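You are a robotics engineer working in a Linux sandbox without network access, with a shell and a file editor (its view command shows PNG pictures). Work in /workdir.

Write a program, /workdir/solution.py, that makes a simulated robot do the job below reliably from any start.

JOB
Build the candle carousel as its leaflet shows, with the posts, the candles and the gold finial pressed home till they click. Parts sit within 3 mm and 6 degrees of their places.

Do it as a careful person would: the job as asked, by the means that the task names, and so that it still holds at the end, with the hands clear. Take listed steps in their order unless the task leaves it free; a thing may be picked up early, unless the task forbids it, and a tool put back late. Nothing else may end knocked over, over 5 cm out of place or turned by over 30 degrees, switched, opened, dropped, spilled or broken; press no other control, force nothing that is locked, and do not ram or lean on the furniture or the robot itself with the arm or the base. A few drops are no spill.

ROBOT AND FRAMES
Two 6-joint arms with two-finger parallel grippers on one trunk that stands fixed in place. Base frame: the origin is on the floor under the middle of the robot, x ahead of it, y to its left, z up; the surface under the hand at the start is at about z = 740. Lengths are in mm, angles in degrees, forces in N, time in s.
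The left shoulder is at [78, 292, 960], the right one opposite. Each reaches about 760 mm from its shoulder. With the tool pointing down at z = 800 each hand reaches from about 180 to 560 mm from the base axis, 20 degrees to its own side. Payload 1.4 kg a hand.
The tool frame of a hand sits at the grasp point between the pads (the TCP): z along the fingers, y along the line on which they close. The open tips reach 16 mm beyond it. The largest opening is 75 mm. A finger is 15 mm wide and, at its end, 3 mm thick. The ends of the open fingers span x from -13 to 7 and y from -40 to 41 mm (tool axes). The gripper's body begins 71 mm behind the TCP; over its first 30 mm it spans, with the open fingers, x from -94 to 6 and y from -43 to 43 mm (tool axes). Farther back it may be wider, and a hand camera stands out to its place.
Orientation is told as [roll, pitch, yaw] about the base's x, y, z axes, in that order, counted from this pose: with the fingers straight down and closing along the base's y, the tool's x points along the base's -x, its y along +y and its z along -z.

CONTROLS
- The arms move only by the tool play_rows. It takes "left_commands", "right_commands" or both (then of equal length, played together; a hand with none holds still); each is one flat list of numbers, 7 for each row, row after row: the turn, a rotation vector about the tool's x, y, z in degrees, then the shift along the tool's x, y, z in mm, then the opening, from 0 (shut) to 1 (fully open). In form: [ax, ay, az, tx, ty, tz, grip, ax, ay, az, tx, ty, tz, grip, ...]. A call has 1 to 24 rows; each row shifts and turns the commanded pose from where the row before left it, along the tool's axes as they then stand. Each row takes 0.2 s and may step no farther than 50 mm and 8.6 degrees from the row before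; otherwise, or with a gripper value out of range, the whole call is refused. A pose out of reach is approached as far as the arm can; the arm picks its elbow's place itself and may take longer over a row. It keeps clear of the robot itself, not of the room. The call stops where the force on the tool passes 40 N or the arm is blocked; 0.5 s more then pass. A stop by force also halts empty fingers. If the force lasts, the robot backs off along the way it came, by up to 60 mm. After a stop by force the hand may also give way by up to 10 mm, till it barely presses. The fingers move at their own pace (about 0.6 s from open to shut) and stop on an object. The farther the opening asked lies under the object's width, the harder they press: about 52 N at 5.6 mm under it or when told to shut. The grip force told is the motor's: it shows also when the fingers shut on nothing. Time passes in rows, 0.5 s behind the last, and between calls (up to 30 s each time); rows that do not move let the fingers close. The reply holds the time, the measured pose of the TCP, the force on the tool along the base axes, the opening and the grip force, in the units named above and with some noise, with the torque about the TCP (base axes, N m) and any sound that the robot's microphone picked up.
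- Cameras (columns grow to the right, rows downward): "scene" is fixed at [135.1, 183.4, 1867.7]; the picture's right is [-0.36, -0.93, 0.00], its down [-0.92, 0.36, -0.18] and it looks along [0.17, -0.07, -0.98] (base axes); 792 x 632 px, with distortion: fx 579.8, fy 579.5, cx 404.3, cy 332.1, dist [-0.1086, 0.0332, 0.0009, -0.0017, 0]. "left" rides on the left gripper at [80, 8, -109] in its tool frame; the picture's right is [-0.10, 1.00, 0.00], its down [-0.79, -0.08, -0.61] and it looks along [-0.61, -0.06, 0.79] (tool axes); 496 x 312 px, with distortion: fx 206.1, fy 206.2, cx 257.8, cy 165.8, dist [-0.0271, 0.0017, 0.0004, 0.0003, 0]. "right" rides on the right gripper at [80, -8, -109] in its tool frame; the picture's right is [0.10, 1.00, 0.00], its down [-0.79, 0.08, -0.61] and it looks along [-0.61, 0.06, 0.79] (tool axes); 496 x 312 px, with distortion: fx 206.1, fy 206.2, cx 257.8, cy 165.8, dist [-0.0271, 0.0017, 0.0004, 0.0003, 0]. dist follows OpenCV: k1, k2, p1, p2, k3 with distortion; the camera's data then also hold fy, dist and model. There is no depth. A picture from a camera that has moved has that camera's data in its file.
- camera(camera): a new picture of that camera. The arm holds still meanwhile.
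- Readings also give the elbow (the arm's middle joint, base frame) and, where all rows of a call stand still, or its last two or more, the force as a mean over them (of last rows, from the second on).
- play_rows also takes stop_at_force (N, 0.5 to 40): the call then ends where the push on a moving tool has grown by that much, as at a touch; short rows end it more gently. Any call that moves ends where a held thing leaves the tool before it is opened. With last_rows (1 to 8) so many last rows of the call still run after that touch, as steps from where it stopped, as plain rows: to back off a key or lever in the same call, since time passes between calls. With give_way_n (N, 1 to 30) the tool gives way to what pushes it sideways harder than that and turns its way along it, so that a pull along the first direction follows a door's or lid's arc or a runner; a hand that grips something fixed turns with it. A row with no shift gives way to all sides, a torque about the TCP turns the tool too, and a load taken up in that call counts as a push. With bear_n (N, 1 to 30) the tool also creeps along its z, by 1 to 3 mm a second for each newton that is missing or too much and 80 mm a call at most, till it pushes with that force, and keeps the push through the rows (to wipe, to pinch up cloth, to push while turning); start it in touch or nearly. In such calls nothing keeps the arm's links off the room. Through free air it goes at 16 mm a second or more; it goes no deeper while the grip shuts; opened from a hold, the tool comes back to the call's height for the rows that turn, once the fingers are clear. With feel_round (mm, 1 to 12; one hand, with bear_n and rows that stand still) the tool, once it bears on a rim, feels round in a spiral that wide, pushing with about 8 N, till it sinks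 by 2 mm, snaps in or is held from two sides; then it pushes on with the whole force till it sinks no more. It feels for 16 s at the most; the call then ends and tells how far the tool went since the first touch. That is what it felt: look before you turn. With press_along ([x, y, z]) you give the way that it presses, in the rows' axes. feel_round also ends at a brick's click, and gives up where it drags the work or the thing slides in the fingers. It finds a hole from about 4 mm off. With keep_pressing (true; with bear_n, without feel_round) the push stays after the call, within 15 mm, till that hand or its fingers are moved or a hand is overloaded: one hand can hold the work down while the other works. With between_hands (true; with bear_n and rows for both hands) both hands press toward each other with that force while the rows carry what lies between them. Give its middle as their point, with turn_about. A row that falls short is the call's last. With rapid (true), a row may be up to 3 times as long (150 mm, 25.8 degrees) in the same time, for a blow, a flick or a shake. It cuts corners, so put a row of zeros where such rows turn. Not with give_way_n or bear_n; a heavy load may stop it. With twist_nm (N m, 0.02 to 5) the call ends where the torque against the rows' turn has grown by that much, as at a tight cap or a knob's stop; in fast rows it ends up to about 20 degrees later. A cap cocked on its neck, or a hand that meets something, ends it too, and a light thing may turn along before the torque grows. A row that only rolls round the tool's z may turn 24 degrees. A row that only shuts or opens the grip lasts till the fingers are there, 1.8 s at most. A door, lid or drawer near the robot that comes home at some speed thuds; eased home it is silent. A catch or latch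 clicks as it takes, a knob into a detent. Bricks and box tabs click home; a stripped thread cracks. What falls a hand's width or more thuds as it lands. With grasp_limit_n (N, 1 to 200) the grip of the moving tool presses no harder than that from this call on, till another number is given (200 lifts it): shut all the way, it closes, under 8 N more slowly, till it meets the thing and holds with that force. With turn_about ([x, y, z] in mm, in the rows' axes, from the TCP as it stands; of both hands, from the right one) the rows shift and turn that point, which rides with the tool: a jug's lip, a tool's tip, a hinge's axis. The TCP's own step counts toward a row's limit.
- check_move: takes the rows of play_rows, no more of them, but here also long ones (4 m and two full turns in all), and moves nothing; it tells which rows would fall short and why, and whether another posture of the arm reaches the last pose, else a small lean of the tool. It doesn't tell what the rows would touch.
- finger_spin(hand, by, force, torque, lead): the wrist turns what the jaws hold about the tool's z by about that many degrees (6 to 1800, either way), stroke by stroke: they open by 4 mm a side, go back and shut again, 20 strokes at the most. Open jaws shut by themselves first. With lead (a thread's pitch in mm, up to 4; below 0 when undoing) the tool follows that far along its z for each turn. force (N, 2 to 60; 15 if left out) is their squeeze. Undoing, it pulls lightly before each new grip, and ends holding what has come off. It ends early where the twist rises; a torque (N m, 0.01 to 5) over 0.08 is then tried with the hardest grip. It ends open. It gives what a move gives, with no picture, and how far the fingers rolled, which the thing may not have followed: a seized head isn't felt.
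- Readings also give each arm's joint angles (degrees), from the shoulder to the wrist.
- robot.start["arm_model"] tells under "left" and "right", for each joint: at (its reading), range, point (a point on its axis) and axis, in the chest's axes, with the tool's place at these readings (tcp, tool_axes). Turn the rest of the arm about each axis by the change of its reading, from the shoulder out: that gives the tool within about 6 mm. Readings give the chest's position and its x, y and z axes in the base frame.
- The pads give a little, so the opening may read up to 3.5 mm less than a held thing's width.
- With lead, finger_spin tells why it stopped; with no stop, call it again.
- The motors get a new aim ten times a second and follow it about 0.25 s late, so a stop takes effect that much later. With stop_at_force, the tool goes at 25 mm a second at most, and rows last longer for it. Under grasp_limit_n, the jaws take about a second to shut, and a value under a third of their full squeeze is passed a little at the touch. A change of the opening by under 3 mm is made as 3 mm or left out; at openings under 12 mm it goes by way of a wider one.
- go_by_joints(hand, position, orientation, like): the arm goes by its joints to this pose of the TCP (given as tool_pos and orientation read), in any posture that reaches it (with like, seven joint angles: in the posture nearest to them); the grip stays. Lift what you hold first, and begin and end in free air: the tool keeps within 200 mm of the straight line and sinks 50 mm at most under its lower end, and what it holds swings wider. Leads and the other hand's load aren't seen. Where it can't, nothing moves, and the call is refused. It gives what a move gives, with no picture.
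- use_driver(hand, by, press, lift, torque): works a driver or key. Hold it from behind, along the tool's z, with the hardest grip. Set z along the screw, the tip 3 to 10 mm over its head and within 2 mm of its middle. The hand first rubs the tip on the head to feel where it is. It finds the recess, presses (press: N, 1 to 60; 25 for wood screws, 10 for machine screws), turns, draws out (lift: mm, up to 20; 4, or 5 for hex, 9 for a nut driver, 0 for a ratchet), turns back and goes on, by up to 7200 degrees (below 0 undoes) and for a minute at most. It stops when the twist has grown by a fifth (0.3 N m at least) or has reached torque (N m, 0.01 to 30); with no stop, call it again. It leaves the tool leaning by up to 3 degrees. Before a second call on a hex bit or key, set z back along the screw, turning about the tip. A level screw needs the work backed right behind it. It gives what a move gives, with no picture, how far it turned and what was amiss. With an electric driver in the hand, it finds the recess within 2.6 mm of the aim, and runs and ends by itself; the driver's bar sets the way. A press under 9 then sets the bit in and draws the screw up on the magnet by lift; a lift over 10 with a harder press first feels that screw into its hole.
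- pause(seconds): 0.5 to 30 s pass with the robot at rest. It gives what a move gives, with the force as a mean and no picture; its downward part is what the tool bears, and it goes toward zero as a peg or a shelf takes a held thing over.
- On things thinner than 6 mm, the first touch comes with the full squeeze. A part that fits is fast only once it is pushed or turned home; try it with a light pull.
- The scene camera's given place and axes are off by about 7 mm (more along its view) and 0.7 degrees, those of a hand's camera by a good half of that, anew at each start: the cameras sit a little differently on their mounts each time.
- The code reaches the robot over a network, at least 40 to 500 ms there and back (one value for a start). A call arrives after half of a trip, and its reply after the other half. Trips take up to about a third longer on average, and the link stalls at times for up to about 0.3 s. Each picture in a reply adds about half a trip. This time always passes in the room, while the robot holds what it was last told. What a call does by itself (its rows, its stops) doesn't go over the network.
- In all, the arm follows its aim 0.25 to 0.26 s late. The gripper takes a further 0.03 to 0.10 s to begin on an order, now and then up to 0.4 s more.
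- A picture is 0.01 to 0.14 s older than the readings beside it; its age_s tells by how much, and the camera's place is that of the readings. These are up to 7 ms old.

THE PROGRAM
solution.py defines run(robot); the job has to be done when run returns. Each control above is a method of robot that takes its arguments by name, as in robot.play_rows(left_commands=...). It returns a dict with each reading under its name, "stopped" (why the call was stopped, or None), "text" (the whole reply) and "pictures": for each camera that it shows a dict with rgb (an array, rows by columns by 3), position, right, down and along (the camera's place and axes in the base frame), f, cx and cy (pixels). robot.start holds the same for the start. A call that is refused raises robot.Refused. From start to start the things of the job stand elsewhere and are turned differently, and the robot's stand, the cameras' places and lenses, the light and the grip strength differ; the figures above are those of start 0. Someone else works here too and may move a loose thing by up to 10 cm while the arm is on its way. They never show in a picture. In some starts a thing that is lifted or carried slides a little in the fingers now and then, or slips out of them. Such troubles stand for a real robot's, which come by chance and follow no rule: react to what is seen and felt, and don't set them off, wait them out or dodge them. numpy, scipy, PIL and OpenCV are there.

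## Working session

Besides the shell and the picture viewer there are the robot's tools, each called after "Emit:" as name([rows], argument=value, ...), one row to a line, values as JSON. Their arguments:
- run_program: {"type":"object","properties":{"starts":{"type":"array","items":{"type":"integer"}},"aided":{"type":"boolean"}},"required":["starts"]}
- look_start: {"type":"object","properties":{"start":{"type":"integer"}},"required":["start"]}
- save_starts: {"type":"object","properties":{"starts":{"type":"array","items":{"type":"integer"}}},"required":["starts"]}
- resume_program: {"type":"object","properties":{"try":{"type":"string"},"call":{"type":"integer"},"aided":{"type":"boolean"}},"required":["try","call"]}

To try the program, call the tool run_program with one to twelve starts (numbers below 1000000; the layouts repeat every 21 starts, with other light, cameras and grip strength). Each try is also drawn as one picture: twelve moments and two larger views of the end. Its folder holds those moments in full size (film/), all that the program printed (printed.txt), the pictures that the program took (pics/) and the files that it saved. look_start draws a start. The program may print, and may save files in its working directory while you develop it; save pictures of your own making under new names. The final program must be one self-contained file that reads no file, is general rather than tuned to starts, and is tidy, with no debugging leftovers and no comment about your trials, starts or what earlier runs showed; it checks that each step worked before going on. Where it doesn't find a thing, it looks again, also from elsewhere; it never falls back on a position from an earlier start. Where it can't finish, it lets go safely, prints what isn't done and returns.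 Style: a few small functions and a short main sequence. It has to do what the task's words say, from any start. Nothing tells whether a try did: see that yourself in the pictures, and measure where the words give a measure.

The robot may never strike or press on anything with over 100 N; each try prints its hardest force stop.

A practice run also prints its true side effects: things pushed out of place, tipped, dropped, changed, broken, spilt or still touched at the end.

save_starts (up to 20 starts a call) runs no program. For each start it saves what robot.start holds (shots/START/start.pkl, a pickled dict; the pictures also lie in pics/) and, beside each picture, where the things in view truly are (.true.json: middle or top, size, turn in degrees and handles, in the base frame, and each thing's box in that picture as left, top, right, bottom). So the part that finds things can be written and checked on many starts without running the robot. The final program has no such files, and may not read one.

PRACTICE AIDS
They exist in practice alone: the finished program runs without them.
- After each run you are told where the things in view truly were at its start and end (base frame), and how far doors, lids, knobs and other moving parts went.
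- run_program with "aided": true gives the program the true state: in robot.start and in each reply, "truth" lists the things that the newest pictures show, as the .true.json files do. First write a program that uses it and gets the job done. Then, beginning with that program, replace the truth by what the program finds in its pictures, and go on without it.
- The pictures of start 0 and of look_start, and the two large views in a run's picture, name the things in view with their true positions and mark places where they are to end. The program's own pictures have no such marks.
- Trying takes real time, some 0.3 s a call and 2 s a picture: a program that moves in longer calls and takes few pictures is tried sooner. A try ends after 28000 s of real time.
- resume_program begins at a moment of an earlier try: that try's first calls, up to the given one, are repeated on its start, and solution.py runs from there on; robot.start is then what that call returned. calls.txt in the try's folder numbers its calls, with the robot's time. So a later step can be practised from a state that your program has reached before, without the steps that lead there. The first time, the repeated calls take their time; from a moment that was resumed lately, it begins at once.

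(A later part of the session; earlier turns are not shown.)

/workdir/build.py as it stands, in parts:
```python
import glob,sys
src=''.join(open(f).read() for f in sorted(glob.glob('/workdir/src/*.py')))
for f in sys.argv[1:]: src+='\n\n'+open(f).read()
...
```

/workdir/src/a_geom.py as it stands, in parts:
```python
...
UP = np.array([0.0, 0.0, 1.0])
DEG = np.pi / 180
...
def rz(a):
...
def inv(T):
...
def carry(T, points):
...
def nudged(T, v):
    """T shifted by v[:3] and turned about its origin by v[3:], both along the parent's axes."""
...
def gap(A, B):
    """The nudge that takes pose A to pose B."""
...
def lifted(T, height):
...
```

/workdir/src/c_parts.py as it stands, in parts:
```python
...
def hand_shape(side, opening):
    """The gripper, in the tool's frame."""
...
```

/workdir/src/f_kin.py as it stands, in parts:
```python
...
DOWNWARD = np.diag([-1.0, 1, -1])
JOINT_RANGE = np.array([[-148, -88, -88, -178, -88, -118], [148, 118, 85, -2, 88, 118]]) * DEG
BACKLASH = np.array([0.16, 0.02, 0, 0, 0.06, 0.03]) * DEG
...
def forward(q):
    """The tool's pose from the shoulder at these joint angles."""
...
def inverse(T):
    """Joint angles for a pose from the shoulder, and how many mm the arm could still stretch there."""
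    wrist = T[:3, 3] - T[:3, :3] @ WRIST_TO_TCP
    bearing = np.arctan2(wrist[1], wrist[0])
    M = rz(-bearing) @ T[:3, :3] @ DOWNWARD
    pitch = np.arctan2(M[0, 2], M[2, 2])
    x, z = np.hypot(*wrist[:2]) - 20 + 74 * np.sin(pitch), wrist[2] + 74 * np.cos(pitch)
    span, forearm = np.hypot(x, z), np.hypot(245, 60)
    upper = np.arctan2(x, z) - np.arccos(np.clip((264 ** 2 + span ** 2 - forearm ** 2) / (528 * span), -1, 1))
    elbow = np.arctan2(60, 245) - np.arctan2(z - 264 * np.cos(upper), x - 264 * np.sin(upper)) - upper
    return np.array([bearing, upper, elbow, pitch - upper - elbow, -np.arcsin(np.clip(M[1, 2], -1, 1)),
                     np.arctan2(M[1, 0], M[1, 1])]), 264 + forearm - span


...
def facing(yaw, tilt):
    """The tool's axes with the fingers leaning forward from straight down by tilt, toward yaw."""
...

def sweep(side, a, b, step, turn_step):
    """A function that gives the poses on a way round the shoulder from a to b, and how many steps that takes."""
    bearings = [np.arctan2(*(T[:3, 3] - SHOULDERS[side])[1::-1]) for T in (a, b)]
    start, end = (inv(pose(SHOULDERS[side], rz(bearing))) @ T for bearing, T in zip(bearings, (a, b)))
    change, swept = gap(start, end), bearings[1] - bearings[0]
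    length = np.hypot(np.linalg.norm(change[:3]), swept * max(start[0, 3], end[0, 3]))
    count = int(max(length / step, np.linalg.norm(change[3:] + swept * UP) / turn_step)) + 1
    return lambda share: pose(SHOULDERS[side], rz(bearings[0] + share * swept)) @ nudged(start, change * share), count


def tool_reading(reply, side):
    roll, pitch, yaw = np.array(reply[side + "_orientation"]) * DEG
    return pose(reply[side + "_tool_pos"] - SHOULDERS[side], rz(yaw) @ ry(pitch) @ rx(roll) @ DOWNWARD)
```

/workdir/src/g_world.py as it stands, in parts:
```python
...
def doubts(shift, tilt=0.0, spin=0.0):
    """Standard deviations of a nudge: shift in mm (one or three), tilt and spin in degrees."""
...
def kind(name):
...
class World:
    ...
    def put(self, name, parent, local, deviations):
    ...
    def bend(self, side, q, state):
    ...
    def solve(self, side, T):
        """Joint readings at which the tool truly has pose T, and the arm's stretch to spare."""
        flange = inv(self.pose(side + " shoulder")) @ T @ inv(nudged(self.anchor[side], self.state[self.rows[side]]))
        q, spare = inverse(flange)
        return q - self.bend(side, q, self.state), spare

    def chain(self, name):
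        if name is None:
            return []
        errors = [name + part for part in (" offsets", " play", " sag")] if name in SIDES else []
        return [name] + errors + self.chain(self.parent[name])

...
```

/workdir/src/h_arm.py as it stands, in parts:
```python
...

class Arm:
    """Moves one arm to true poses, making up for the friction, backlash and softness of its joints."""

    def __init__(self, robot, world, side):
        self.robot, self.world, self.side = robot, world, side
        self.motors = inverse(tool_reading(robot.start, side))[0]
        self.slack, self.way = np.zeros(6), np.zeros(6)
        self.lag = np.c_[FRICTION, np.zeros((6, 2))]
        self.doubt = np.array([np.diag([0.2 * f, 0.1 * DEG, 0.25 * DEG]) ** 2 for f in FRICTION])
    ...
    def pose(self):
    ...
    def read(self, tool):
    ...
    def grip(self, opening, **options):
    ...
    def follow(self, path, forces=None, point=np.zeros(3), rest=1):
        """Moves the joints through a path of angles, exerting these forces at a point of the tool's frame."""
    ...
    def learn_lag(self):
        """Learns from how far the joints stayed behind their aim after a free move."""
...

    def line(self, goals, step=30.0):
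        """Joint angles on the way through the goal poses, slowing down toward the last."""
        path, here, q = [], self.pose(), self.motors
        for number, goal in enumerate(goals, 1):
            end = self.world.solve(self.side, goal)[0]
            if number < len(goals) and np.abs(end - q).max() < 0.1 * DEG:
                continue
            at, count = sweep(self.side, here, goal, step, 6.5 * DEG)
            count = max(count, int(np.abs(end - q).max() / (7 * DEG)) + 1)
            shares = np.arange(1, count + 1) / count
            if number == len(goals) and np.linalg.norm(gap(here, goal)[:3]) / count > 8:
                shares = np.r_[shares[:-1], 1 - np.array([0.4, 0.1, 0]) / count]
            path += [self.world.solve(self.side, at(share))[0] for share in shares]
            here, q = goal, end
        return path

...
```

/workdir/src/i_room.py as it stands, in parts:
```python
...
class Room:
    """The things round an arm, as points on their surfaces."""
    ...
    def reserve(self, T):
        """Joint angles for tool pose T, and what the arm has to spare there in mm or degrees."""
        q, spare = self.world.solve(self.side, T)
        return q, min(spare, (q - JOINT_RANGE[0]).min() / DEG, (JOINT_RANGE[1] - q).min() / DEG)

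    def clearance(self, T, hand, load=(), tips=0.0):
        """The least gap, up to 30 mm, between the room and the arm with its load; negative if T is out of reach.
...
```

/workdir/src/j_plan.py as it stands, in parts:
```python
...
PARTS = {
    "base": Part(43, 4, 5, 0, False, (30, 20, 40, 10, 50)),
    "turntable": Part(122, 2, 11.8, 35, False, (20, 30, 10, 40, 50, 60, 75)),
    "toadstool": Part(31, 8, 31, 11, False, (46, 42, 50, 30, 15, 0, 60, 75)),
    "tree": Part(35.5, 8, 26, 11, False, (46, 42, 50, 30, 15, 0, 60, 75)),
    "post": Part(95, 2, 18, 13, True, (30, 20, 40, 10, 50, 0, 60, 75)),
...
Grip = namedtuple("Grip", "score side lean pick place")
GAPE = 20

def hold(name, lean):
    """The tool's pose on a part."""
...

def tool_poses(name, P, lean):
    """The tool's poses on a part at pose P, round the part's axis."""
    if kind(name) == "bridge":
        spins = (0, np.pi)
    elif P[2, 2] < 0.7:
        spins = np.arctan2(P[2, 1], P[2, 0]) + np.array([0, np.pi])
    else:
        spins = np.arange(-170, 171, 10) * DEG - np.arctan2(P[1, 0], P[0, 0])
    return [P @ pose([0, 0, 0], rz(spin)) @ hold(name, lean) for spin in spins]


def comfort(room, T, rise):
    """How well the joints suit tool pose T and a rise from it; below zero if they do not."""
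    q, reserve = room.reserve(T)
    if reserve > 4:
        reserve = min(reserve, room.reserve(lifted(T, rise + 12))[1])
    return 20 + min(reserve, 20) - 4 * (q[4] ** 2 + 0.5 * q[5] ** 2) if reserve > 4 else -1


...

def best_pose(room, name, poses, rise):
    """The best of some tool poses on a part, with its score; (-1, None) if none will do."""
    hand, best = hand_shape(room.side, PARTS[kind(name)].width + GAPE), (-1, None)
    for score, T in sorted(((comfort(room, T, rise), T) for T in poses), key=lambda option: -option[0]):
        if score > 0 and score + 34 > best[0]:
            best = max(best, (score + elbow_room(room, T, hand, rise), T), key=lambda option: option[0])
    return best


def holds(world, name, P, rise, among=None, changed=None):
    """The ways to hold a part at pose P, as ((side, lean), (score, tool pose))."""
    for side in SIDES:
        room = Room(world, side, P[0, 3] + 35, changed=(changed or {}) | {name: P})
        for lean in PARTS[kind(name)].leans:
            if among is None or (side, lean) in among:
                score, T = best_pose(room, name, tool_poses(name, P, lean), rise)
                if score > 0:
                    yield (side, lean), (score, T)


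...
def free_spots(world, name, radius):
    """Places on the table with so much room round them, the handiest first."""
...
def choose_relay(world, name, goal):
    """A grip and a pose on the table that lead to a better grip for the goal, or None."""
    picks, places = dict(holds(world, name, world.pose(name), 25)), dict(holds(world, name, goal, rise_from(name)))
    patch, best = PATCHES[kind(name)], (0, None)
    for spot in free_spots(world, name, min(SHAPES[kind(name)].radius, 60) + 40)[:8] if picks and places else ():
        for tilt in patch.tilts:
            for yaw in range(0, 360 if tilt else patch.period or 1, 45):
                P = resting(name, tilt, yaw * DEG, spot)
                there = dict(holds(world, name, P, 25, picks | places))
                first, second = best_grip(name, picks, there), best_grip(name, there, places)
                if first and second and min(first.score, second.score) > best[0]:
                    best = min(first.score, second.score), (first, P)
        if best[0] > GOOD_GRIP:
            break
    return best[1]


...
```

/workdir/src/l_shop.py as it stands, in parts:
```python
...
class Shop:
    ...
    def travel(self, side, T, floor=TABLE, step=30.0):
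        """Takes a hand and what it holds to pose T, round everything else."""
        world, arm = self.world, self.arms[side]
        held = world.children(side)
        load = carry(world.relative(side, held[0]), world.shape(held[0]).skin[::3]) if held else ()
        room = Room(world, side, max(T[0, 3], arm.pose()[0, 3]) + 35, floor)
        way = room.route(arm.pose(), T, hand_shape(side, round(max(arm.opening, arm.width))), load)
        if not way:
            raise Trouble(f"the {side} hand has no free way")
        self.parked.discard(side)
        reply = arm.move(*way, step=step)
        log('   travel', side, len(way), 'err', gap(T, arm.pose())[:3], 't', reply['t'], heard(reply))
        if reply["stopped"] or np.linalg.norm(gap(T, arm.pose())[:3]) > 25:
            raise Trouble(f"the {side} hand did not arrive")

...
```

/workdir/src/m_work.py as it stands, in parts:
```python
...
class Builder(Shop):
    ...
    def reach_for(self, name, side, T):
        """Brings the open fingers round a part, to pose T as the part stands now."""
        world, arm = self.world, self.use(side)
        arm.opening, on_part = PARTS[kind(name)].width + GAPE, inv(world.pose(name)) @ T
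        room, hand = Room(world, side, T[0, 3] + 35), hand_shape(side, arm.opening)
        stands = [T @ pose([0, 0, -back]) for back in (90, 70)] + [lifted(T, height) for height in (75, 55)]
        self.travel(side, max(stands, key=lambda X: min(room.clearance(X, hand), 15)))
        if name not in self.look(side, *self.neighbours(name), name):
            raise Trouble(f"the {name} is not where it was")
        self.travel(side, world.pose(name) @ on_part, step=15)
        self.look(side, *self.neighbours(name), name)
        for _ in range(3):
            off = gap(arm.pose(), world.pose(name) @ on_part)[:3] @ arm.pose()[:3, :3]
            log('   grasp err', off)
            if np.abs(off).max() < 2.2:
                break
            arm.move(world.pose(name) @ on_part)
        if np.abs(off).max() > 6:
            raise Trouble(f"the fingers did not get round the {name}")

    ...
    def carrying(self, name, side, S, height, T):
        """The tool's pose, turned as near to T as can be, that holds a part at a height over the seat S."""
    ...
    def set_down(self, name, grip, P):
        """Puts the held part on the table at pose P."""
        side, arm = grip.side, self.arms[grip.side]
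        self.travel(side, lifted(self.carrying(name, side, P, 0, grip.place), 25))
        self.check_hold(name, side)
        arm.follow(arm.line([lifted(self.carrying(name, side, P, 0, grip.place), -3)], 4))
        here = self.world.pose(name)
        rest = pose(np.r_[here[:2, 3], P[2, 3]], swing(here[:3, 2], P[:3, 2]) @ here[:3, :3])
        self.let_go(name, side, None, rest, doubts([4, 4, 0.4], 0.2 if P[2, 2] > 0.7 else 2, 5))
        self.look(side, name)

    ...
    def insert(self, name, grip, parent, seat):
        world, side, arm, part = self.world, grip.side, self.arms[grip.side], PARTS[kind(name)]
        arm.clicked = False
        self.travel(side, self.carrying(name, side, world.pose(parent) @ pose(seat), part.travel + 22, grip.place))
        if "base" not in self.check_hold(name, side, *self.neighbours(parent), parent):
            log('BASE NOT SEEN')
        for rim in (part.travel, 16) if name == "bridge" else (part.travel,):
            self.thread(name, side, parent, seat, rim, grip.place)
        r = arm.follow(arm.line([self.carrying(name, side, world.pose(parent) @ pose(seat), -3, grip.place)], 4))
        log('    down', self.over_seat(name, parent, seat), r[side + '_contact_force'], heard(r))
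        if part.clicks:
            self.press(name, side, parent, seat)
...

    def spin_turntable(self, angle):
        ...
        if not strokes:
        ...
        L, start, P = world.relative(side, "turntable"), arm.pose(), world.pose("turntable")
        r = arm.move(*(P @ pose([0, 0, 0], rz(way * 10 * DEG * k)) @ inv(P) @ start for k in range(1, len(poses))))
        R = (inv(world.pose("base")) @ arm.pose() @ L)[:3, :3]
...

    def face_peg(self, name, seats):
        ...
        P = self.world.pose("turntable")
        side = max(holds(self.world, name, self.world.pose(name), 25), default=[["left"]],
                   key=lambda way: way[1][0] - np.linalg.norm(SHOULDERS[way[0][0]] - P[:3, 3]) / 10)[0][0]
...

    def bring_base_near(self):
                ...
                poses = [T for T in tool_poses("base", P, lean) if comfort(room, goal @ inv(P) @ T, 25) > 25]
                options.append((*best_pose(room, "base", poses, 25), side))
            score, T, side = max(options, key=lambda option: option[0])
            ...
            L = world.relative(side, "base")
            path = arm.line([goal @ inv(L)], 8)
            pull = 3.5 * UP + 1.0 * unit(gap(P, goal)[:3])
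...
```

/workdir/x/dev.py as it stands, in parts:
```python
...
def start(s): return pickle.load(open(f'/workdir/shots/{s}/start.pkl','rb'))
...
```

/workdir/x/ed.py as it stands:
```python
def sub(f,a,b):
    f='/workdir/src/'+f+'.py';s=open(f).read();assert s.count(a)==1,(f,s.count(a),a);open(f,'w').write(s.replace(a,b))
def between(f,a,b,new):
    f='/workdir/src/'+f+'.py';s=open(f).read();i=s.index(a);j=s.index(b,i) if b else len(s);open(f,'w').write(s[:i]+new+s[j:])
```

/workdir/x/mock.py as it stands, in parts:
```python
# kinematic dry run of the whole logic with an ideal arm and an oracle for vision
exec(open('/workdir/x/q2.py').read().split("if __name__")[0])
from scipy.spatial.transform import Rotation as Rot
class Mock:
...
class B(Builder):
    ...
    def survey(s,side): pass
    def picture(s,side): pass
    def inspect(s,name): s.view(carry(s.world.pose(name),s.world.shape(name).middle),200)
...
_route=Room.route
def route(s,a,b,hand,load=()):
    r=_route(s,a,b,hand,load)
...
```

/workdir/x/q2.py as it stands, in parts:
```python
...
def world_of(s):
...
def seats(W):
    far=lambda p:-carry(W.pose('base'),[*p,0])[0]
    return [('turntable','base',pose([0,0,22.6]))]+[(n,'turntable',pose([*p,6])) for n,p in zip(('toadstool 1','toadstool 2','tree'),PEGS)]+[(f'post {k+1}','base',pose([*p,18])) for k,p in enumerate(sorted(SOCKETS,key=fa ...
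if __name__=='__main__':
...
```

```bash
cd /workdir && python3 - <<'E'
exec(open('x/ed.py').read())
between('f_kin','def sweep(','def tool_reading','''def stride(p, q):
    """About how far the hand goes between two sets of joint angles, in mm."""
    return np.linalg.norm((q - p) * [450, 450, 400, 280, 250, 250], axis=-1)


''')
sub('g_world','''    def chain(self, name):''','''    def tool_at(self, side, q):
        """The tool's true pose at these joint readings."""
        return self.pose(side + " shoulder") @ forward(q + self.bend(side, q, self.state)) \\
            @ nudged(self.anchor[side], self.state[self.rows[side]])

    def chain(self, name):''')
between('i_room','    def route(',None,'''    def exits(self, T):
        """Joint angles at tool pose T, and at places behind and above it."""
        places = [lifted(T @ pose([0, 0, -back]), up) for back, up in product((0, 40, 90), (0, 35, 75, 130, 200))]
        angles = [np.clip(self.reserve(X)[0], JOINT_RANGE[0] + 6 * DEG, JOINT_RANGE[1] - 6 * DEG) for X in places[1:]]
        bearing = angles[0][0]
        overhead = [inverse(pose(rz(bearing) @ [out, 0, up], facing(bearing, 25 * DEG)))[0]
                    for out, up in product((300, 380, 460), (20, 90))]
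        return [self.reserve(T)[0], *angles, *overhead]

    def route(self, a, b, hand, load=()):
        """Joint angles that lead from pose a to pose b round whatever stands between, or None.

        Near a and b the way may be as narrow as it is there."""
        ends = [(T[:3, 3], self.clearance(T, hand, load)) for T in (a, b)]
        stops = np.array(self.exits(a) + self.exits(b)[::-1])

        def passable(q, margin):
            T = self.world.tool_at(self.side, q)
            return self.clearance(T, hand, load) >= min(
                margin, *(narrow - 3 + 0.15 * max(0, np.linalg.norm(T[:3, 3] - place) - 60) for place, narrow in ends))

        def joined(i, j, margin):
            shares = np.linspace(0, 1, int(stride(stops[i], stops[j]) / 12) + 3)[1:-1]
            return all(passable(stops[i] + share * (stops[j] - stops[i]), margin)
                       for share in sorted(shares, key=lambda share: share * 7.3 % 1))

        for margin in (28, 15, 5):
            if joined(0, -1, margin):
                return stops[-1:]
            usable = [True] + [passable(q, margin) for q in stops[1:-1]] + [True]
            lengths, checked = (stride(stops[:, None], stops) + 30) * np.outer(usable, usable), set()
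            while (after := dijkstra(lengths, indices=len(stops) - 1, return_predecessors=True)[1])[0] >= 0:
                way = [0]
                while after[way[-1]] >= 0:
                    way.append(after[way[-1]])
                for i, j in zip(way, way[1:]):
                    if (i, j) not in checked and not joined(i, j, margin):
                        lengths[i, j] = lengths[j, i] = 0
                        break
                    checked.add((i, j))
                else:
                    return stops[way[1:]]
        return None
''')
sub('a_geom','from scipy.spatial','from scipy.sparse.csgraph import dijkstra\nfrom scipy.spatial')
between('h_arm','    def line(','    def picture(','''    def line(self, goal, step):
        """Joint angles on the straight way to a pose."""
        here, end = self.pose(), self.world.solve(self.side, goal)[0]
        return [self.world.solve(self.side, nudged(here, gap(here, goal) * share))[0]
                for share in eased(stride(self.motors, end), step)]

    def move(self, goal, step):
        """A straight move through free air."""
        reply = self.follow(self.line(goal, step))
        self.learn_lag()
        return reply

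    def glide(self, stops, step):
        """A move through free air by way of some sets of joint angles."""
        reply = self.follow([p + share * (q - p) for p, q in zip([self.motors, *stops], stops)
                             for share in eased(stride(p, q), step)])
        self.learn_lag()
        return reply

''')
sub('h_arm','class Arm:','''def eased(length, step):
    """The shares of a way for rows of about this step, slowing down at the end."""
    count = int(length / step) + 1
    return np.r_[1:count, count - np.array([0.4, 0.1, 0] if length > 10 * count else [0])] / count


class Arm:''')
sub('l_shop','''        if not way:''','''        if way is None:''')
sub('l_shop','arm.move(*way, step=step)','arm.glide(way, step)')
sub('l_shop','step=30.0','step=36.0')
s=open('src/m_work.py').read()
s=s.replace("arm.line([lifted(self.carrying(name, side, P, 0, grip.place), -3)], 4)","arm.line(lifted(self.carrying(name, side, P, 0, grip.place), -3), 4)")
import re
s=re.sub(r"arm\.line\(\[(goal\([^\]]*\))\], ",r"arm.line(\1, ",s)
s=s.replace("arm.line([self.carrying(name, side, world.pose(parent) @ pose(seat), -3, grip.place)], 4)","arm.line(self.carrying(name, side, world.pose(parent) @ pose(seat), -3, grip.place), 4)")
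s=s.replace("arm.line([goal @ inv(L)], 8)","arm.line(goal @ inv(L), 8)")
s=s.replace("arm.move(world.pose(name) @ on_part)","arm.move(world.pose(name) @ on_part, 10)")
s=s.replace("r = arm.move(*(P @ pose([0, 0, 0], rz(way * 10 * DEG * k)) @ inv(P) @ start for k in range(1, len(poses))))","r = arm.follow([world.solve(side, P @ pose([0, 0, 0], rz(way * 5 * DEG * k)) @ inv(P) @ start)[0]\n                        for k in range(1, 2 * len(poses) - 1)])")
open('src/m_work.py','w').write(s)
E
grep -n "arm.line\|arm.move" src/m_work.py | cut -c1-150
(python3 x/mock.py 0 1 2 3 4 5 6 7 8 9 10 > /tmp/a.txt &  python3 x/mock.py 11 12 13 14 15 16 17 18 19 20 > /tmp/b.txt; wait); cat /tmp/a.txt /tmp/b.txt | cut -c1-420
```

```text
28:            arm.move(world.pose(name) @ on_part, 10)
64:        r = arm.move(lifted(arm.pose(), 35), step=10)
76:        arm.move(max(ways, key=lambda X: min(room.clearance(nudged(T, gap(T, X) * share), hand)
93:        arm.follow(arm.line(lifted(self.carrying(name, side, P, 0, grip.place), -3), 4))
115:            say('hover', arm.move(goal(rim + 7), step=6))
117:            say('near', arm.follow(arm.line(goal(rim + 1.5), 2)))
118:            say('enter', arm.follow(arm.line(goal(rim - 6), 2)))
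120:                say('push', arm.follow(arm.line(goal(rim - 14), 3)))
149:        r = arm.follow(arm.line(self.carrying(name, side, world.pose(parent) @ pose(seat), -3, grip.place), 4))
221:            path = arm.line(goal @ inv(L), 8)
0 16s cpu 513s sim 13 
1 16s cpu 534s sim 13 
2 16s cpu 515s sim 13 
3 19s cpu 551s sim 13 spin -151.71233062911824 r 16
4 8s cpu 169s sim 3 spin 155.1892099213544 l 16|TROUBLE the l hand did not arrive|spin 155.1892099213544 l 16|TROUBLE the l hand did not arrive|spin 155.1892099213544 l 16|TROUBLE the l hand did not arrive|TROUBLE no hand can take the tree to its seat
5 19s cpu 550s sim 13 spin -161.9344547306863 l 16
6 19s cpu 534s sim 13 spin -119.8423015102836 r 13
7 22s cpu 599s sim 13 move base [  0. -20.   0.   0.   0.   0.]|move base [-20.   0.   0.   0.   0.   0.]|spin -135.95545552681386 l 15|relay (np.float64(102.13361664096854), 'l', 115) [370.15 -70.15 749.15] [ 0.7 -0.7  0.1]
8 25s cpu 382s sim 10 no route reach_for [387. 269. 859.] c30 r38 q[ -6.  -0.  47. -81.   3.   5.] [240.  52. 824.] c-13 r37 q[-68.   8.  48. -74.  38.  61.]|TROUBLE the l hand has no free way|no route reach_for [387. 269. 859.] c30 r38 q[ -6.  -0.  47. -81.   3.   5.] [240.  52. 824.] c-13 r37 q[-68.   8.  48. -74.  38.  61.]|TROUBLE the l hand has no free way|no route reach_for [387. 269. 859.] c30 r38 q[ -6.  -0. 
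9 17s cpu 529s sim 13 
10 20s cpu 486s sim 12 spin 123.93141383012878 l 13|TROUBLE no hand can take the finial to its seat|TROUBLE no hand can take the finial to its seat|TROUBLE no hand can take the finial to its seat|TROUBLE no hand can take the finial to its seat
11 19s cpu 557s sim 13 spin 141.430495692112 l 15
12 17s cpu 515s sim 13 
13 17s cpu 580s sim 13 spin 127.30521009190275 l 14
14 19s cpu 557s sim 13 spin 178.05294868109257 l 19
15 18s cpu 559s sim 13 move base [ 0.  0.  0.  0.  0. 22.]|spin -179.36498298115427 l 15
16 19s cpu 587s sim 13 move base [-20.  20.   0.   0.   0.   0.]|spin 157.4966783235814 l 15
17 18s cpu 555s sim 13 move base [  0. -20.   0.   0.   0. -22.]|spin -133.73967492505724 r 13|relay (np.float64(106.89892340798121), 'r', 25) [380. -20. 740.] [0. 0. 1.]
18 16s cpu 522s sim 13 
19 16s cpu 507s sim 13 
20 19s cpu 542s sim 13 move base [ 0.  0.  0.  0.  0. 22.]
```

```bash
cd /workdir && python3 - <<'E'
exec(open('x/ed.py').read())
sub('m_work','''        stands = [T @ pose([0, 0, -back]) for back in (90, 70)] + [lifted(T, height) for height in (75, 55)]
        self.travel(side, max(stands, key=lambda X: min(room.clearance(X, hand), 15)))
''','''        stands = [room.within_reach(lifted(T @ pose([0, 0, -back]), up))
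                  for back, up in ((90, 0), (50, 40), (0, 75), (65, 0), (0, 50), (0, 35))]
        self.travel(side, max(stands, key=lambda X: min(room.clearance(X, hand), 15)))
''')
between('i_room','    def exits(','    def route(','''    def within_reach(self, T):
        """Tool pose T, or one near it that keeps the joints off their stops."""
        return self.world.tool_at(self.side, np.clip(self.reserve(T)[0], *(JOINT_RANGE + [[6 * DEG], [-6 * DEG]])))

    def exits(self, T):
        """Joint angles at tool pose T, and at places behind and above it."""
        places = [T] + [self.within_reach(lifted(T @ pose([0, 0, -back]), up))
                        for back, up in product((0, 40, 90), (0, 35, 75, 130, 200)) if back or up]
        bearing = self.reserve(T)[0][0]
        return [self.reserve(X)[0] for X in places] + [inverse(pose(rz(bearing) @ [out, 0, up], facing(bearing, 25 * DEG)))[0]
                                                       for out, up in product((300, 380, 460), (20, 90))]

''')
sub('i_room','''        for margin in (28, 15, 5):
''','''        for margin in (28, 15, 5) if ends[1][1] > -50 else ():
''')
s=open('src/j_plan.py').read()
s=s.replace("world.pose(name), 25","world.pose(name), LIFT").replace("P, 25, picks","P, LIFT, picks").replace("GAPE = 20","GAPE, LIFT = 20, 35")
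open('src/j_plan.py','w').write(s)
s=open('src/m_work.py').read()
s=s.replace("lifted(arm.pose(), 35), step=10","lifted(arm.pose(), LIFT), step=10").replace("self.world.pose(name), 25)","self.world.pose(name), LIFT)")
open('src/m_work.py','w').write(s)
E
cat > x/q3.py <<'E'
exec(open('/workdir/x/q2.py').read().split("if __name__")[0])
W=world_of(int(sys.argv[1]))
for n,par,L in seats(W)[:-1]: W.put(n,par,L,doubts(.1))
goal=W.pose('turntable')@pose([0,0,169]);print(W.pose('finial'),goal[:3,3])
print({k:round(v[0]) for k,v in holds(W,'finial',W.pose('finial'),LIFT)})
print({k:round(v[0]) for k,v in holds(W,'finial',goal,20)})
print(free_spots(W,'finial',60)[:8])
E
python3 x/q3.py 10;python3 x/mock.py 4 8
```

```text
[[  0.07  -0.78  -0.63 587.64]
 [  0.08   0.63  -0.77 229.14]
 [  0.99   0.     0.1  749.22]
 [  0.     0.     0.     1.  ]] [489.   42.  931.6]
{}
{('left', 56): 64, ('left', 62): 66, ('left', 70): 68, ('left', 84): 69, ('left', 45): 64, ('left', 30): 66, ('left', -68): 53, ('left', -52): 55, ('right', 56): 64, ('right', 62): 66, ('right', 70): 68, ('right', 84): 69, ('right', 100): 52, ('right', 45): 65, ('right', -68): 42, ('right', -52): 48}
[array([ 400, -100]), array([360, 160]), array([340, -40]), array([320,  40]), array([420, 200]), array([360, 240]), array([300, 120]), array([ 360, -160])]
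4 7s cpu 159s sim 3 spin 155.18920992135435 l 16|no route reach_for [440.  96. 847.] c30 r49 q[-25.  17.  36. -98. -11. -10.] [527.  22. 922.] c-98 r2 q[-22.  64. -66.  -8. -45. -88.]|TROUBLE the l hand has no free way|spin 155.18920992135435 l 16|no route reach_for [440.  96. 847.] c30 r49 q[-25.  17.  36. -98. -11. -10.] [527.  22. 922.] c-98 r2 q[-22.  64. -66.  -8. -45. -88.]|TROUBLE the l hand has no free way|spin 155.18920992135435 l 16|no route reach_for [440.  96. 847.] c30 r49 q[-25.  17.  36. -98. -11. -10.] [527.  22. 922.] c-98 r2 q[-22.  64. -66.  -8. -45. -88.]|TROUBLE the l hand has no free way|TROUBLE no hand can take the tree to its seat
8 15s cpu 501s sim 13 
```

```bash
cd /workdir && python3 - <<'E'
exec(open('x/ed.py').read())
import re,glob
sub('f_kin','[-148, -88, -88,','[-148, -88, -66,')
sub('f_kin','''"""Joint angles for a pose from the shoulder, and how many mm the arm could still stretch there."""''','''"""Joint angles for a pose from the shoulder; the elbow is straight where that lies too far."""''')
sub('f_kin',"]), 264 + forearm - span","])")
sub('g_world','''"""Joint readings at which the tool truly has pose T, and the arm's stretch to spare."""''','''"""Joint readings at which the tool truly has pose T."""''')
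sub('g_world','q, spare = inverse(flange)','q = inverse(flange)')
sub('g_world','self.state), spare','self.state)')
sub('i_room','''        """Joint angles for tool pose T, and what the arm has to spare there in mm or degrees."""
        q, spare = self.world.solve(self.side, T)
        return q, min(spare, (q - JOINT_RANGE[0]).min() / DEG, (JOINT_RANGE[1] - q).min() / DEG)''','''        """Joint angles for tool pose T, and how many degrees they stay off their stops."""
        q = self.world.solve(self.side, T)
        return q, np.minimum(q - JOINT_RANGE[0], JOINT_RANGE[1] - q).min() / DEG''')
def strip(s):
    out='';i=0
    for m in re.finditer(r'\b(inverse|solve)\(',s):
        if s[max(0,m.start()-7):m.start()]=='linalg.': continue
        d=0;j=m.end()-1
        while True:
            d+=(s[j]=='(')-(s[j]==')');j+=1
            if d==0:break
        if s[j:j+3]=='[0]': out+=s[i:j];i=j+3
    return out+s[i:]
for f in glob.glob('src/*.py'):
    s=open(f).read();open(f,'w').write(strip(s))
E
grep -n "inverse(\|\.solve(" src/*.py | grep -v linalg | cut -c1-170
cat >> x/q3.py <<'E'
P=W.pose('finial');room=Room(W,'left',P[0,3]+35);hand=hand_shape('left',42)
for lean in PARTS['finial'].leans:
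    for T in tool_poses('finial',P,lean):
        if T[2,2]<-.3: print(lean,T[:3,2],T[:3,0],(room.reserve(T)[0]/DEG).round(),comfort(room,T,35),room.clearance(T,hand,tips=20))
E
python3 x/q3.py 10;python3 x/mock.py 4
```

```text
src/f_kin.py:23:def inverse(T):
src/g_world.py:37:            self.joints[side] = inverse(tool_reading(start, side))
src/g_world.py:87:        q = inverse(flange)
src/h_arm.py:16:        self.motors = inverse(tool_reading(robot.start, side))
src/h_arm.py:39:        self.track(inverse(tool))
src/h_arm.py:94:        surprise = inverse(self.aim) - self.motors - (self.lag * rates).sum(1)
src/h_arm.py:104:        here, end = self.pose(), self.world.solve(self.side, goal)
src/h_arm.py:105:        return [self.world.solve(self.side, nudged(here, gap(here, goal) * share))
src/i_room.py:44:        q = self.world.solve(self.side, T)
src/i_room.py:74:        return [self.reserve(X)[0] for X in places] + [inverse(pose(rz(bearing) @ [out, 0, up], facing(bearing, 25 * DEG)))
src/m_work.py:186:        r = arm.follow([world.solve(side, P @ pose([0, 0, 0], rz(way * 5 * DEG * k)) @ inv(P) @ start)
[[  0.07  -0.78  -0.63 587.64]
 [  0.08   0.63  -0.77 229.14]
 [  0.99   0.     0.1  749.22]
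 [  0.     0.     0.     1.  ]] [489.   42.  931.6]
{}
{('left', 56): 64, ('left', 62): 66, ('left', 70): 68, ('left', 84): 69, ('left', 45): 64, ('left', 30): 66, ('left', -68): 53, ('left', -52): 55, ('right', 56): 64, ('right', 62): 66, ('right', 70): 68, ('right', 84): 69, ('right', 100): 52, ('right', 45): 65, ('right', -68): 43, ('right', -52): 48}
[array([ 400, -100]), array([360, 160]), array([340, -40]), array([320,  40]), array([420, 200]), array([360, 240]), array([300, 120]), array([ 360, -160])]
56 [ 0.3   0.36 -0.88] [0.56 0.69 0.47] [ -22.   60.  -15.  -53.   26. -109.] 20.85272532546645 -43.55657943635297
62 [ 0.24  0.29 -0.93] [0.58 0.72 0.37] [ -20.   60.  -18.  -49.   21. -110.] 20.103186662846152 -42.38110064304352
70 [ 0.15  0.19 -0.97] [0.61 0.75 0.24] [ -18.   61.  -23.  -42.   13. -112.] 18.556110047973288 -24.568841845455932
84 [-0.  0. -1.] [ 0.63  0.78 -0.  ] [ -14.   66.  -37.  -28.   -0. -115.] -1 -97.44684732236308
100 [-0.17 -0.21 -0.96] [ 0.6   0.75 -0.28] [  -9.   85.  -76.    0.  -14. -121.] -1 -110.23921488820875
115 [-0.32 -0.4  -0.86] [ 0.54  0.67 -0.52] [  -4.   87.  -76.    9.  -25. -129.] -1 -111.30804332002654
45 [ 0.4   0.49 -0.78] [0.49 0.6  0.63] [ -25.   62.  -11.  -61.   37. -108.] 21.192004714287688 -35.26558507111535
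30 [ 0.51  0.63 -0.59] [0.37 0.46 0.81] [ -28.   66.   -9.  -72.   52. -109.] 18.679506330420907 -36.25868349099927
15 [ 0.59  0.73 -0.36] [0.23 0.28 0.93] [ -29.   72.   -8.  -88.   67. -116.] -1 -97.53381238920406
-84 [-0. -0. -1.] [-0.63 -0.78  0.  ] [ -5.  86. -76.  -9.  -0.  56.] -1 -110.23921488820876
-68 [ 0.17  0.21 -0.96] [-0.6  -0.75 -0.28] [-10.  68. -42. -33.  14.  60.] 36.19458602339048 -17.15528765318254
-52 [ 0.33  0.41 -0.85] [-0.53 -0.66 -0.53] [-15.  60. -23. -50.  29.  62.] 36.63141284041226 -5.289827006498864
4 21s cpu 538s sim 12 spin 155.18920992135435 l 16|TROUBLE no hand can take the finial to its seat|TROUBLE no hand can take the finial to its seat|TROUBLE no hand can take the finial to its seat|TROUBLE no hand can take the finial to its seat
```

```bash
cd /workdir && python3 x/q3.py 4 | cut -c1-330
```

```text
[[  0.09   0.48  -0.87 262.79]
 [ -0.05   0.87   0.48 355.8 ]
 [  0.99   0.     0.1  749.22]
 [  0.     0.     0.     1.  ]] [494.   31.  931.6]
{}
{('left', 56): 64, ('left', 62): 66, ('left', 70): 68, ('left', 84): 69, ('left', 45): 65, ('left', 30): 66, ('left', -68): 36, ('left', -52): 55, ('right', 56): 64, ('right', 62): 66, ('right', 70): 68, ('right', 84): 69, ('right', 100): 51, ('right', 45): 64, ('right', -68): 55, ('right', -52): 51}
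[array([380, 160]), array([360, -80]), array([340, 100]), array([ 420, -120]), array([320,  20]), array([440, 200]), array([ 360, -160]), array([380, 240])]
56 [ 0.41 -0.23 -0.88] [ 0.77 -0.43  0.47] [ 56.  16.  76. -94. -27.  95.] 22.672698148109642 -38.81252610888522
62 [ 0.33 -0.18 -0.93] [ 0.81 -0.45  0.37] [ 51.  11.  76. -90. -21. 101.] 22.57188497143047 -30.547641998150425
70 [ 0.21 -0.12 -0.97] [ 0.85 -0.47  0.24] [ 43.   6.  74. -84. -13. 109.] 21.82623047579701 -9.288013673186924
84 [ 0.  0. -1.] [ 0.87 -0.48 -0.  ] [ 30.   5.  68. -72.   0. 121.] -1 -103.32717317249747
100 [-0.24  0.13 -0.96] [ 0.84 -0.47 -0.28] [ 17.  12.  57. -58.  12. 135.] -1 -116.68156719973605
115 [-0.45  0.25 -0.86] [ 0.75 -0.42 -0.52] [  9.  24.  45. -43.  19. 146.] -1 -127.93562010960696
45 [ 0.55 -0.31 -0.78] [ 0.68 -0.38  0.63] [ 66.  28.  74. -98. -38.  84.] 25.060359552363167 -34.53217101645241
30 [ 0.71 -0.39 -0.59] [ 0.51 -0.28  0.81] [ 75.  45.  66. -93. -51.  68.] 29.929315470205964 -21.987130629334388
15 [ 0.82 -0.45 -0.36] [ 0.31 -0.17  0.93] [ 79.  62.  54. -77. -62.  48.] 33.93041386545891 -50.108260129318865
-84 [ 0.  0. -1.] [-0.87  0.48  0.  ] [ 11.  15.  55. -69.   0. -40.] 39.030020959993045 0.3438828292843681
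-68 [ 0.24 -0.13 -0.96] [-0.84  0.47 -0.28] [ 20.   6.  66. -81. -12. -48.] 37.63564517643643 -17.72897916193865
-52 [ 0.46 -0.26 -0.85] [-0.74  0.41 -0.53] [ 34.   2.  74. -92. -28. -59.] 27.765318595838046 -1.5287308598038098
```

```bash
cd /workdir && python3 - <<'E'
exec(open('x/ed.py').read())
between('j_plan','def tool_poses(','def comfort(','''def tool_poses(name, P, lean):
    """The tool's poses on a part at pose P, round the part's axis; on a lying part also a little askew."""
    middle, skews = pose(carry(P, PARTS[kind(name)].height * UP)), [0]
    if kind(name) == "bridge":
        spins = (0, np.pi)
    elif P[2, 2] < 0.7:
        spins, skews = np.arctan2(P[2, 1], P[2, 0]) + np.array([0, np.pi]), np.arange(-30, 31, 10) * DEG
    else:
        spins = np.arange(-170, 171, 10) * DEG - np.arctan2(P[1, 0], P[0, 0])
    return [middle @ pose([0, 0, 0], rz(skew)) @ inv(middle) @ P @ pose([0, 0, 0], rz(spin)) @ hold(name, lean)
            for spin in spins for skew in skews]


''')
sub('j_plan','''def best_pose(room, name, poses, rise):
    """The best of some tool poses on a part, with its score; (-1, None) if none will do."""''','''def best_pose(room, name, P, poses, rise):
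    """The best of some tool poses on a part at pose P, with its score; (-1, None) if none will do."""''')
sub('j_plan','''    for score, T in sorted(((comfort(room, T, rise), T) for T in poses), key=lambda option: -option[0]):''','''    options = [(comfort(room, T, rise) - 50 * (T[:3, 1] @ P[:3, 2]) ** 2, T) for T in poses]
    for score, T in sorted(options, key=lambda option: -option[0]):''')
sub('j_plan','best_pose(room, name, tool_poses','best_pose(room, name, P, tool_poses')
sub('m_work','best_pose(room, "base", poses','best_pose(room, "base", P, poses')
E
(python3 x/q2.py 0 1 2 3 4 5 6 7 8 9 10 > /tmp/a.txt &  python3 x/q2.py 11 12 13 14 15 16 17 18 19 20 > /tmp/b.txt; wait); cat /tmp/a.txt /tmp/b.txt | cut -c1-250
```

```text
0 [457. 194.] 5s tur l20:110/69 pos l40:105/69 pos r40:108/69 can l25:110/69 can l25:110/69 can r25:110/69 can l35:109/69 bri l15:97/69 fan l35:88/57 fin r100:100/69
1 [507. 104.] 4s tur l20:110/69 pos r30:110/69 pos r50:104/69 can l52:96/63 can l45:97/69 can r25:110/69 can l35:109/69 bri l42:93/61 fan l35:83/57 fin l84:102/69
2 [489.  36.] 4s tur l20:110/69 pos r40:107/69 pos r30:110/69 can l52:94/67 can r25:106/65 can r35:109/69 can r25:110/69 bri r42:92/60 fan l35:86/56 fin l70:106/69
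3 [451.  -2.] 5s tur l20:110/69 pos r30:110/69 pos r30:110/69 can r15:108/69 can r35:96/69 can r25:110/69 can r35:109/69 bri l35:102/66 fan r35:88/57 fin l62:105/69
4 [494.  31.] 4s tur l30:109/69 pos r30:110/69 pos r40:107/69 can r25:105/65 can l45:99/66 can r25:110/69 can r35:109/69 bri l42:99/65 fan l44:85/57 fin l-52:73/69
5 [457.   0.] 5s tur l20:110/69 pos r30:110/69 pos r30:110/69 can r25:107/68 can l60:96/69 can r35:109/69 can r35:109/69 bri l35:107/68 fan r35:85/57 fin l62:103/69
6 [465. -50.] 5s tur l30:109/69 pos r30:110/69 pos r30:110/69 can r15:108/69 can r35:104/66 can r25:110/69 can r35:109/69 bri r35:99/66 fan r25:87/55 fin r84:102/69
7 [483.  99.] 5s tur l20:110/69 pos r50:104/69 pos r30:110/69 can l35:99/69 can r45:102/66 can r35:109/69 can r25:110/69 bri l35:80/51 fan l35:87/57 fin RELAY/69
8 [499. 221.] 4s tur l20:111/69 pos l40:107/69 pos l40:107/69 can l25:106/68 can l25:107/69 can l35:109/69 can l35:109/69 bri l42:82/53 fan l35:85/56 fin l56:103/69
9 [465. -50.] 5s tur l30:109/69 pos r30:110/69 pos r30:110/69 can r15:107/69 can r35:104/66 can r25:110/69 can r35:109/69 bri l42:100/66 fan r25:85/55 fin l56:103/69
10 [489.  42.] 4s tur l20:111/69 pos r40:104/69 pos r30:110/69 can r45:94/67 can r25:107/67 can r35:109/69 can r35:109/69 bri r42:100/67 fan l44:87/57 fin l-68:73/69
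11 [463.  62.] 5s tur l20:110/69 pos r40:107/69 pos r30:110/69 can l52:94/69 can r25:106/66 can r25:109/69 can r35:109/69 bri r42:101/66 fan l35:86/55 fin l56:102/69
12 [460. 135.] 4s tur l20:111/69 pos RELAY/69 pos RELAY/69 can RELAY/69 can RELAY/69 can RELAY/69 can RELAY/69 bri l35:97/65 fan l35:86/56 fin l45:71/69
13 [495.  21.] 4s tur l30:109/69 pos r30:110/69 pos r30:110/69 can l52:99/67 can l60:95/69 can r35:109/69 can r35:109/69 bri l35:106/67 fan r35:85/55 fin l84:106/69
14 [456.  72.] 5s tur l20:110/69 pos r30:110/69 pos r40:107/69 can l25:108/67 can l35:100/69 can r25:110/69 can r35:109/69 bri l35:99/66 fan l35:86/57 fin l70:106/69
15 [530.  78.] 4s tur l30:109/69 pos r60:101/69 pos r30:110/69 can RELAY/63 can r52:99/66 can r35:107/69 can r35:109/69 bri NOPLACE/0 fan l35:86/56 fin l62:104/69
16 [540.  27.] 4s tur l30:109/69 pos r30:110/69 pos r40:106/69 can NOPLACE/0 can l60:70/64 can r25:110/69 can r35:109/69 bri NOPLACE/0 fan l44:85/57 fin l70:101/69
17 [560. -60.] 3s tur l50:104/69 pos r40:107/69 pos r30:110/69 can RELAY/49 can NOPLACE/0 can r35:109/69 can r25:109/69 bri NOPLACE/0 fan r44:84/55 fin l62:104/69
18 [480.  42.] 5s tur l20:110/69 pos r30:109/69 pos r40:107/69 can r25:106/66 can l60:76/69 can r25:110/69 can r35:109/69 bri l35:97/65 fan l35:85/57 fin l70:106/69
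19 [453. 197.] 5s tur l20:110/69 pos r40:107/69 pos l50:104/69 can l25:105/69 can l35:100/69 can r25:110/69 can l35:109/69 bri l35:89/55 fan l35:87/57 fin l56:98/69
20 [462. 160.] 5s tur l20:111/69 pos l50:104/69 pos r30:110/69 can l25:107/69 can r45:103/69 can r45:106/69 can r25:110/69 bri NOPLACE/0 fan l35:88/56 fin r70:106/69
```

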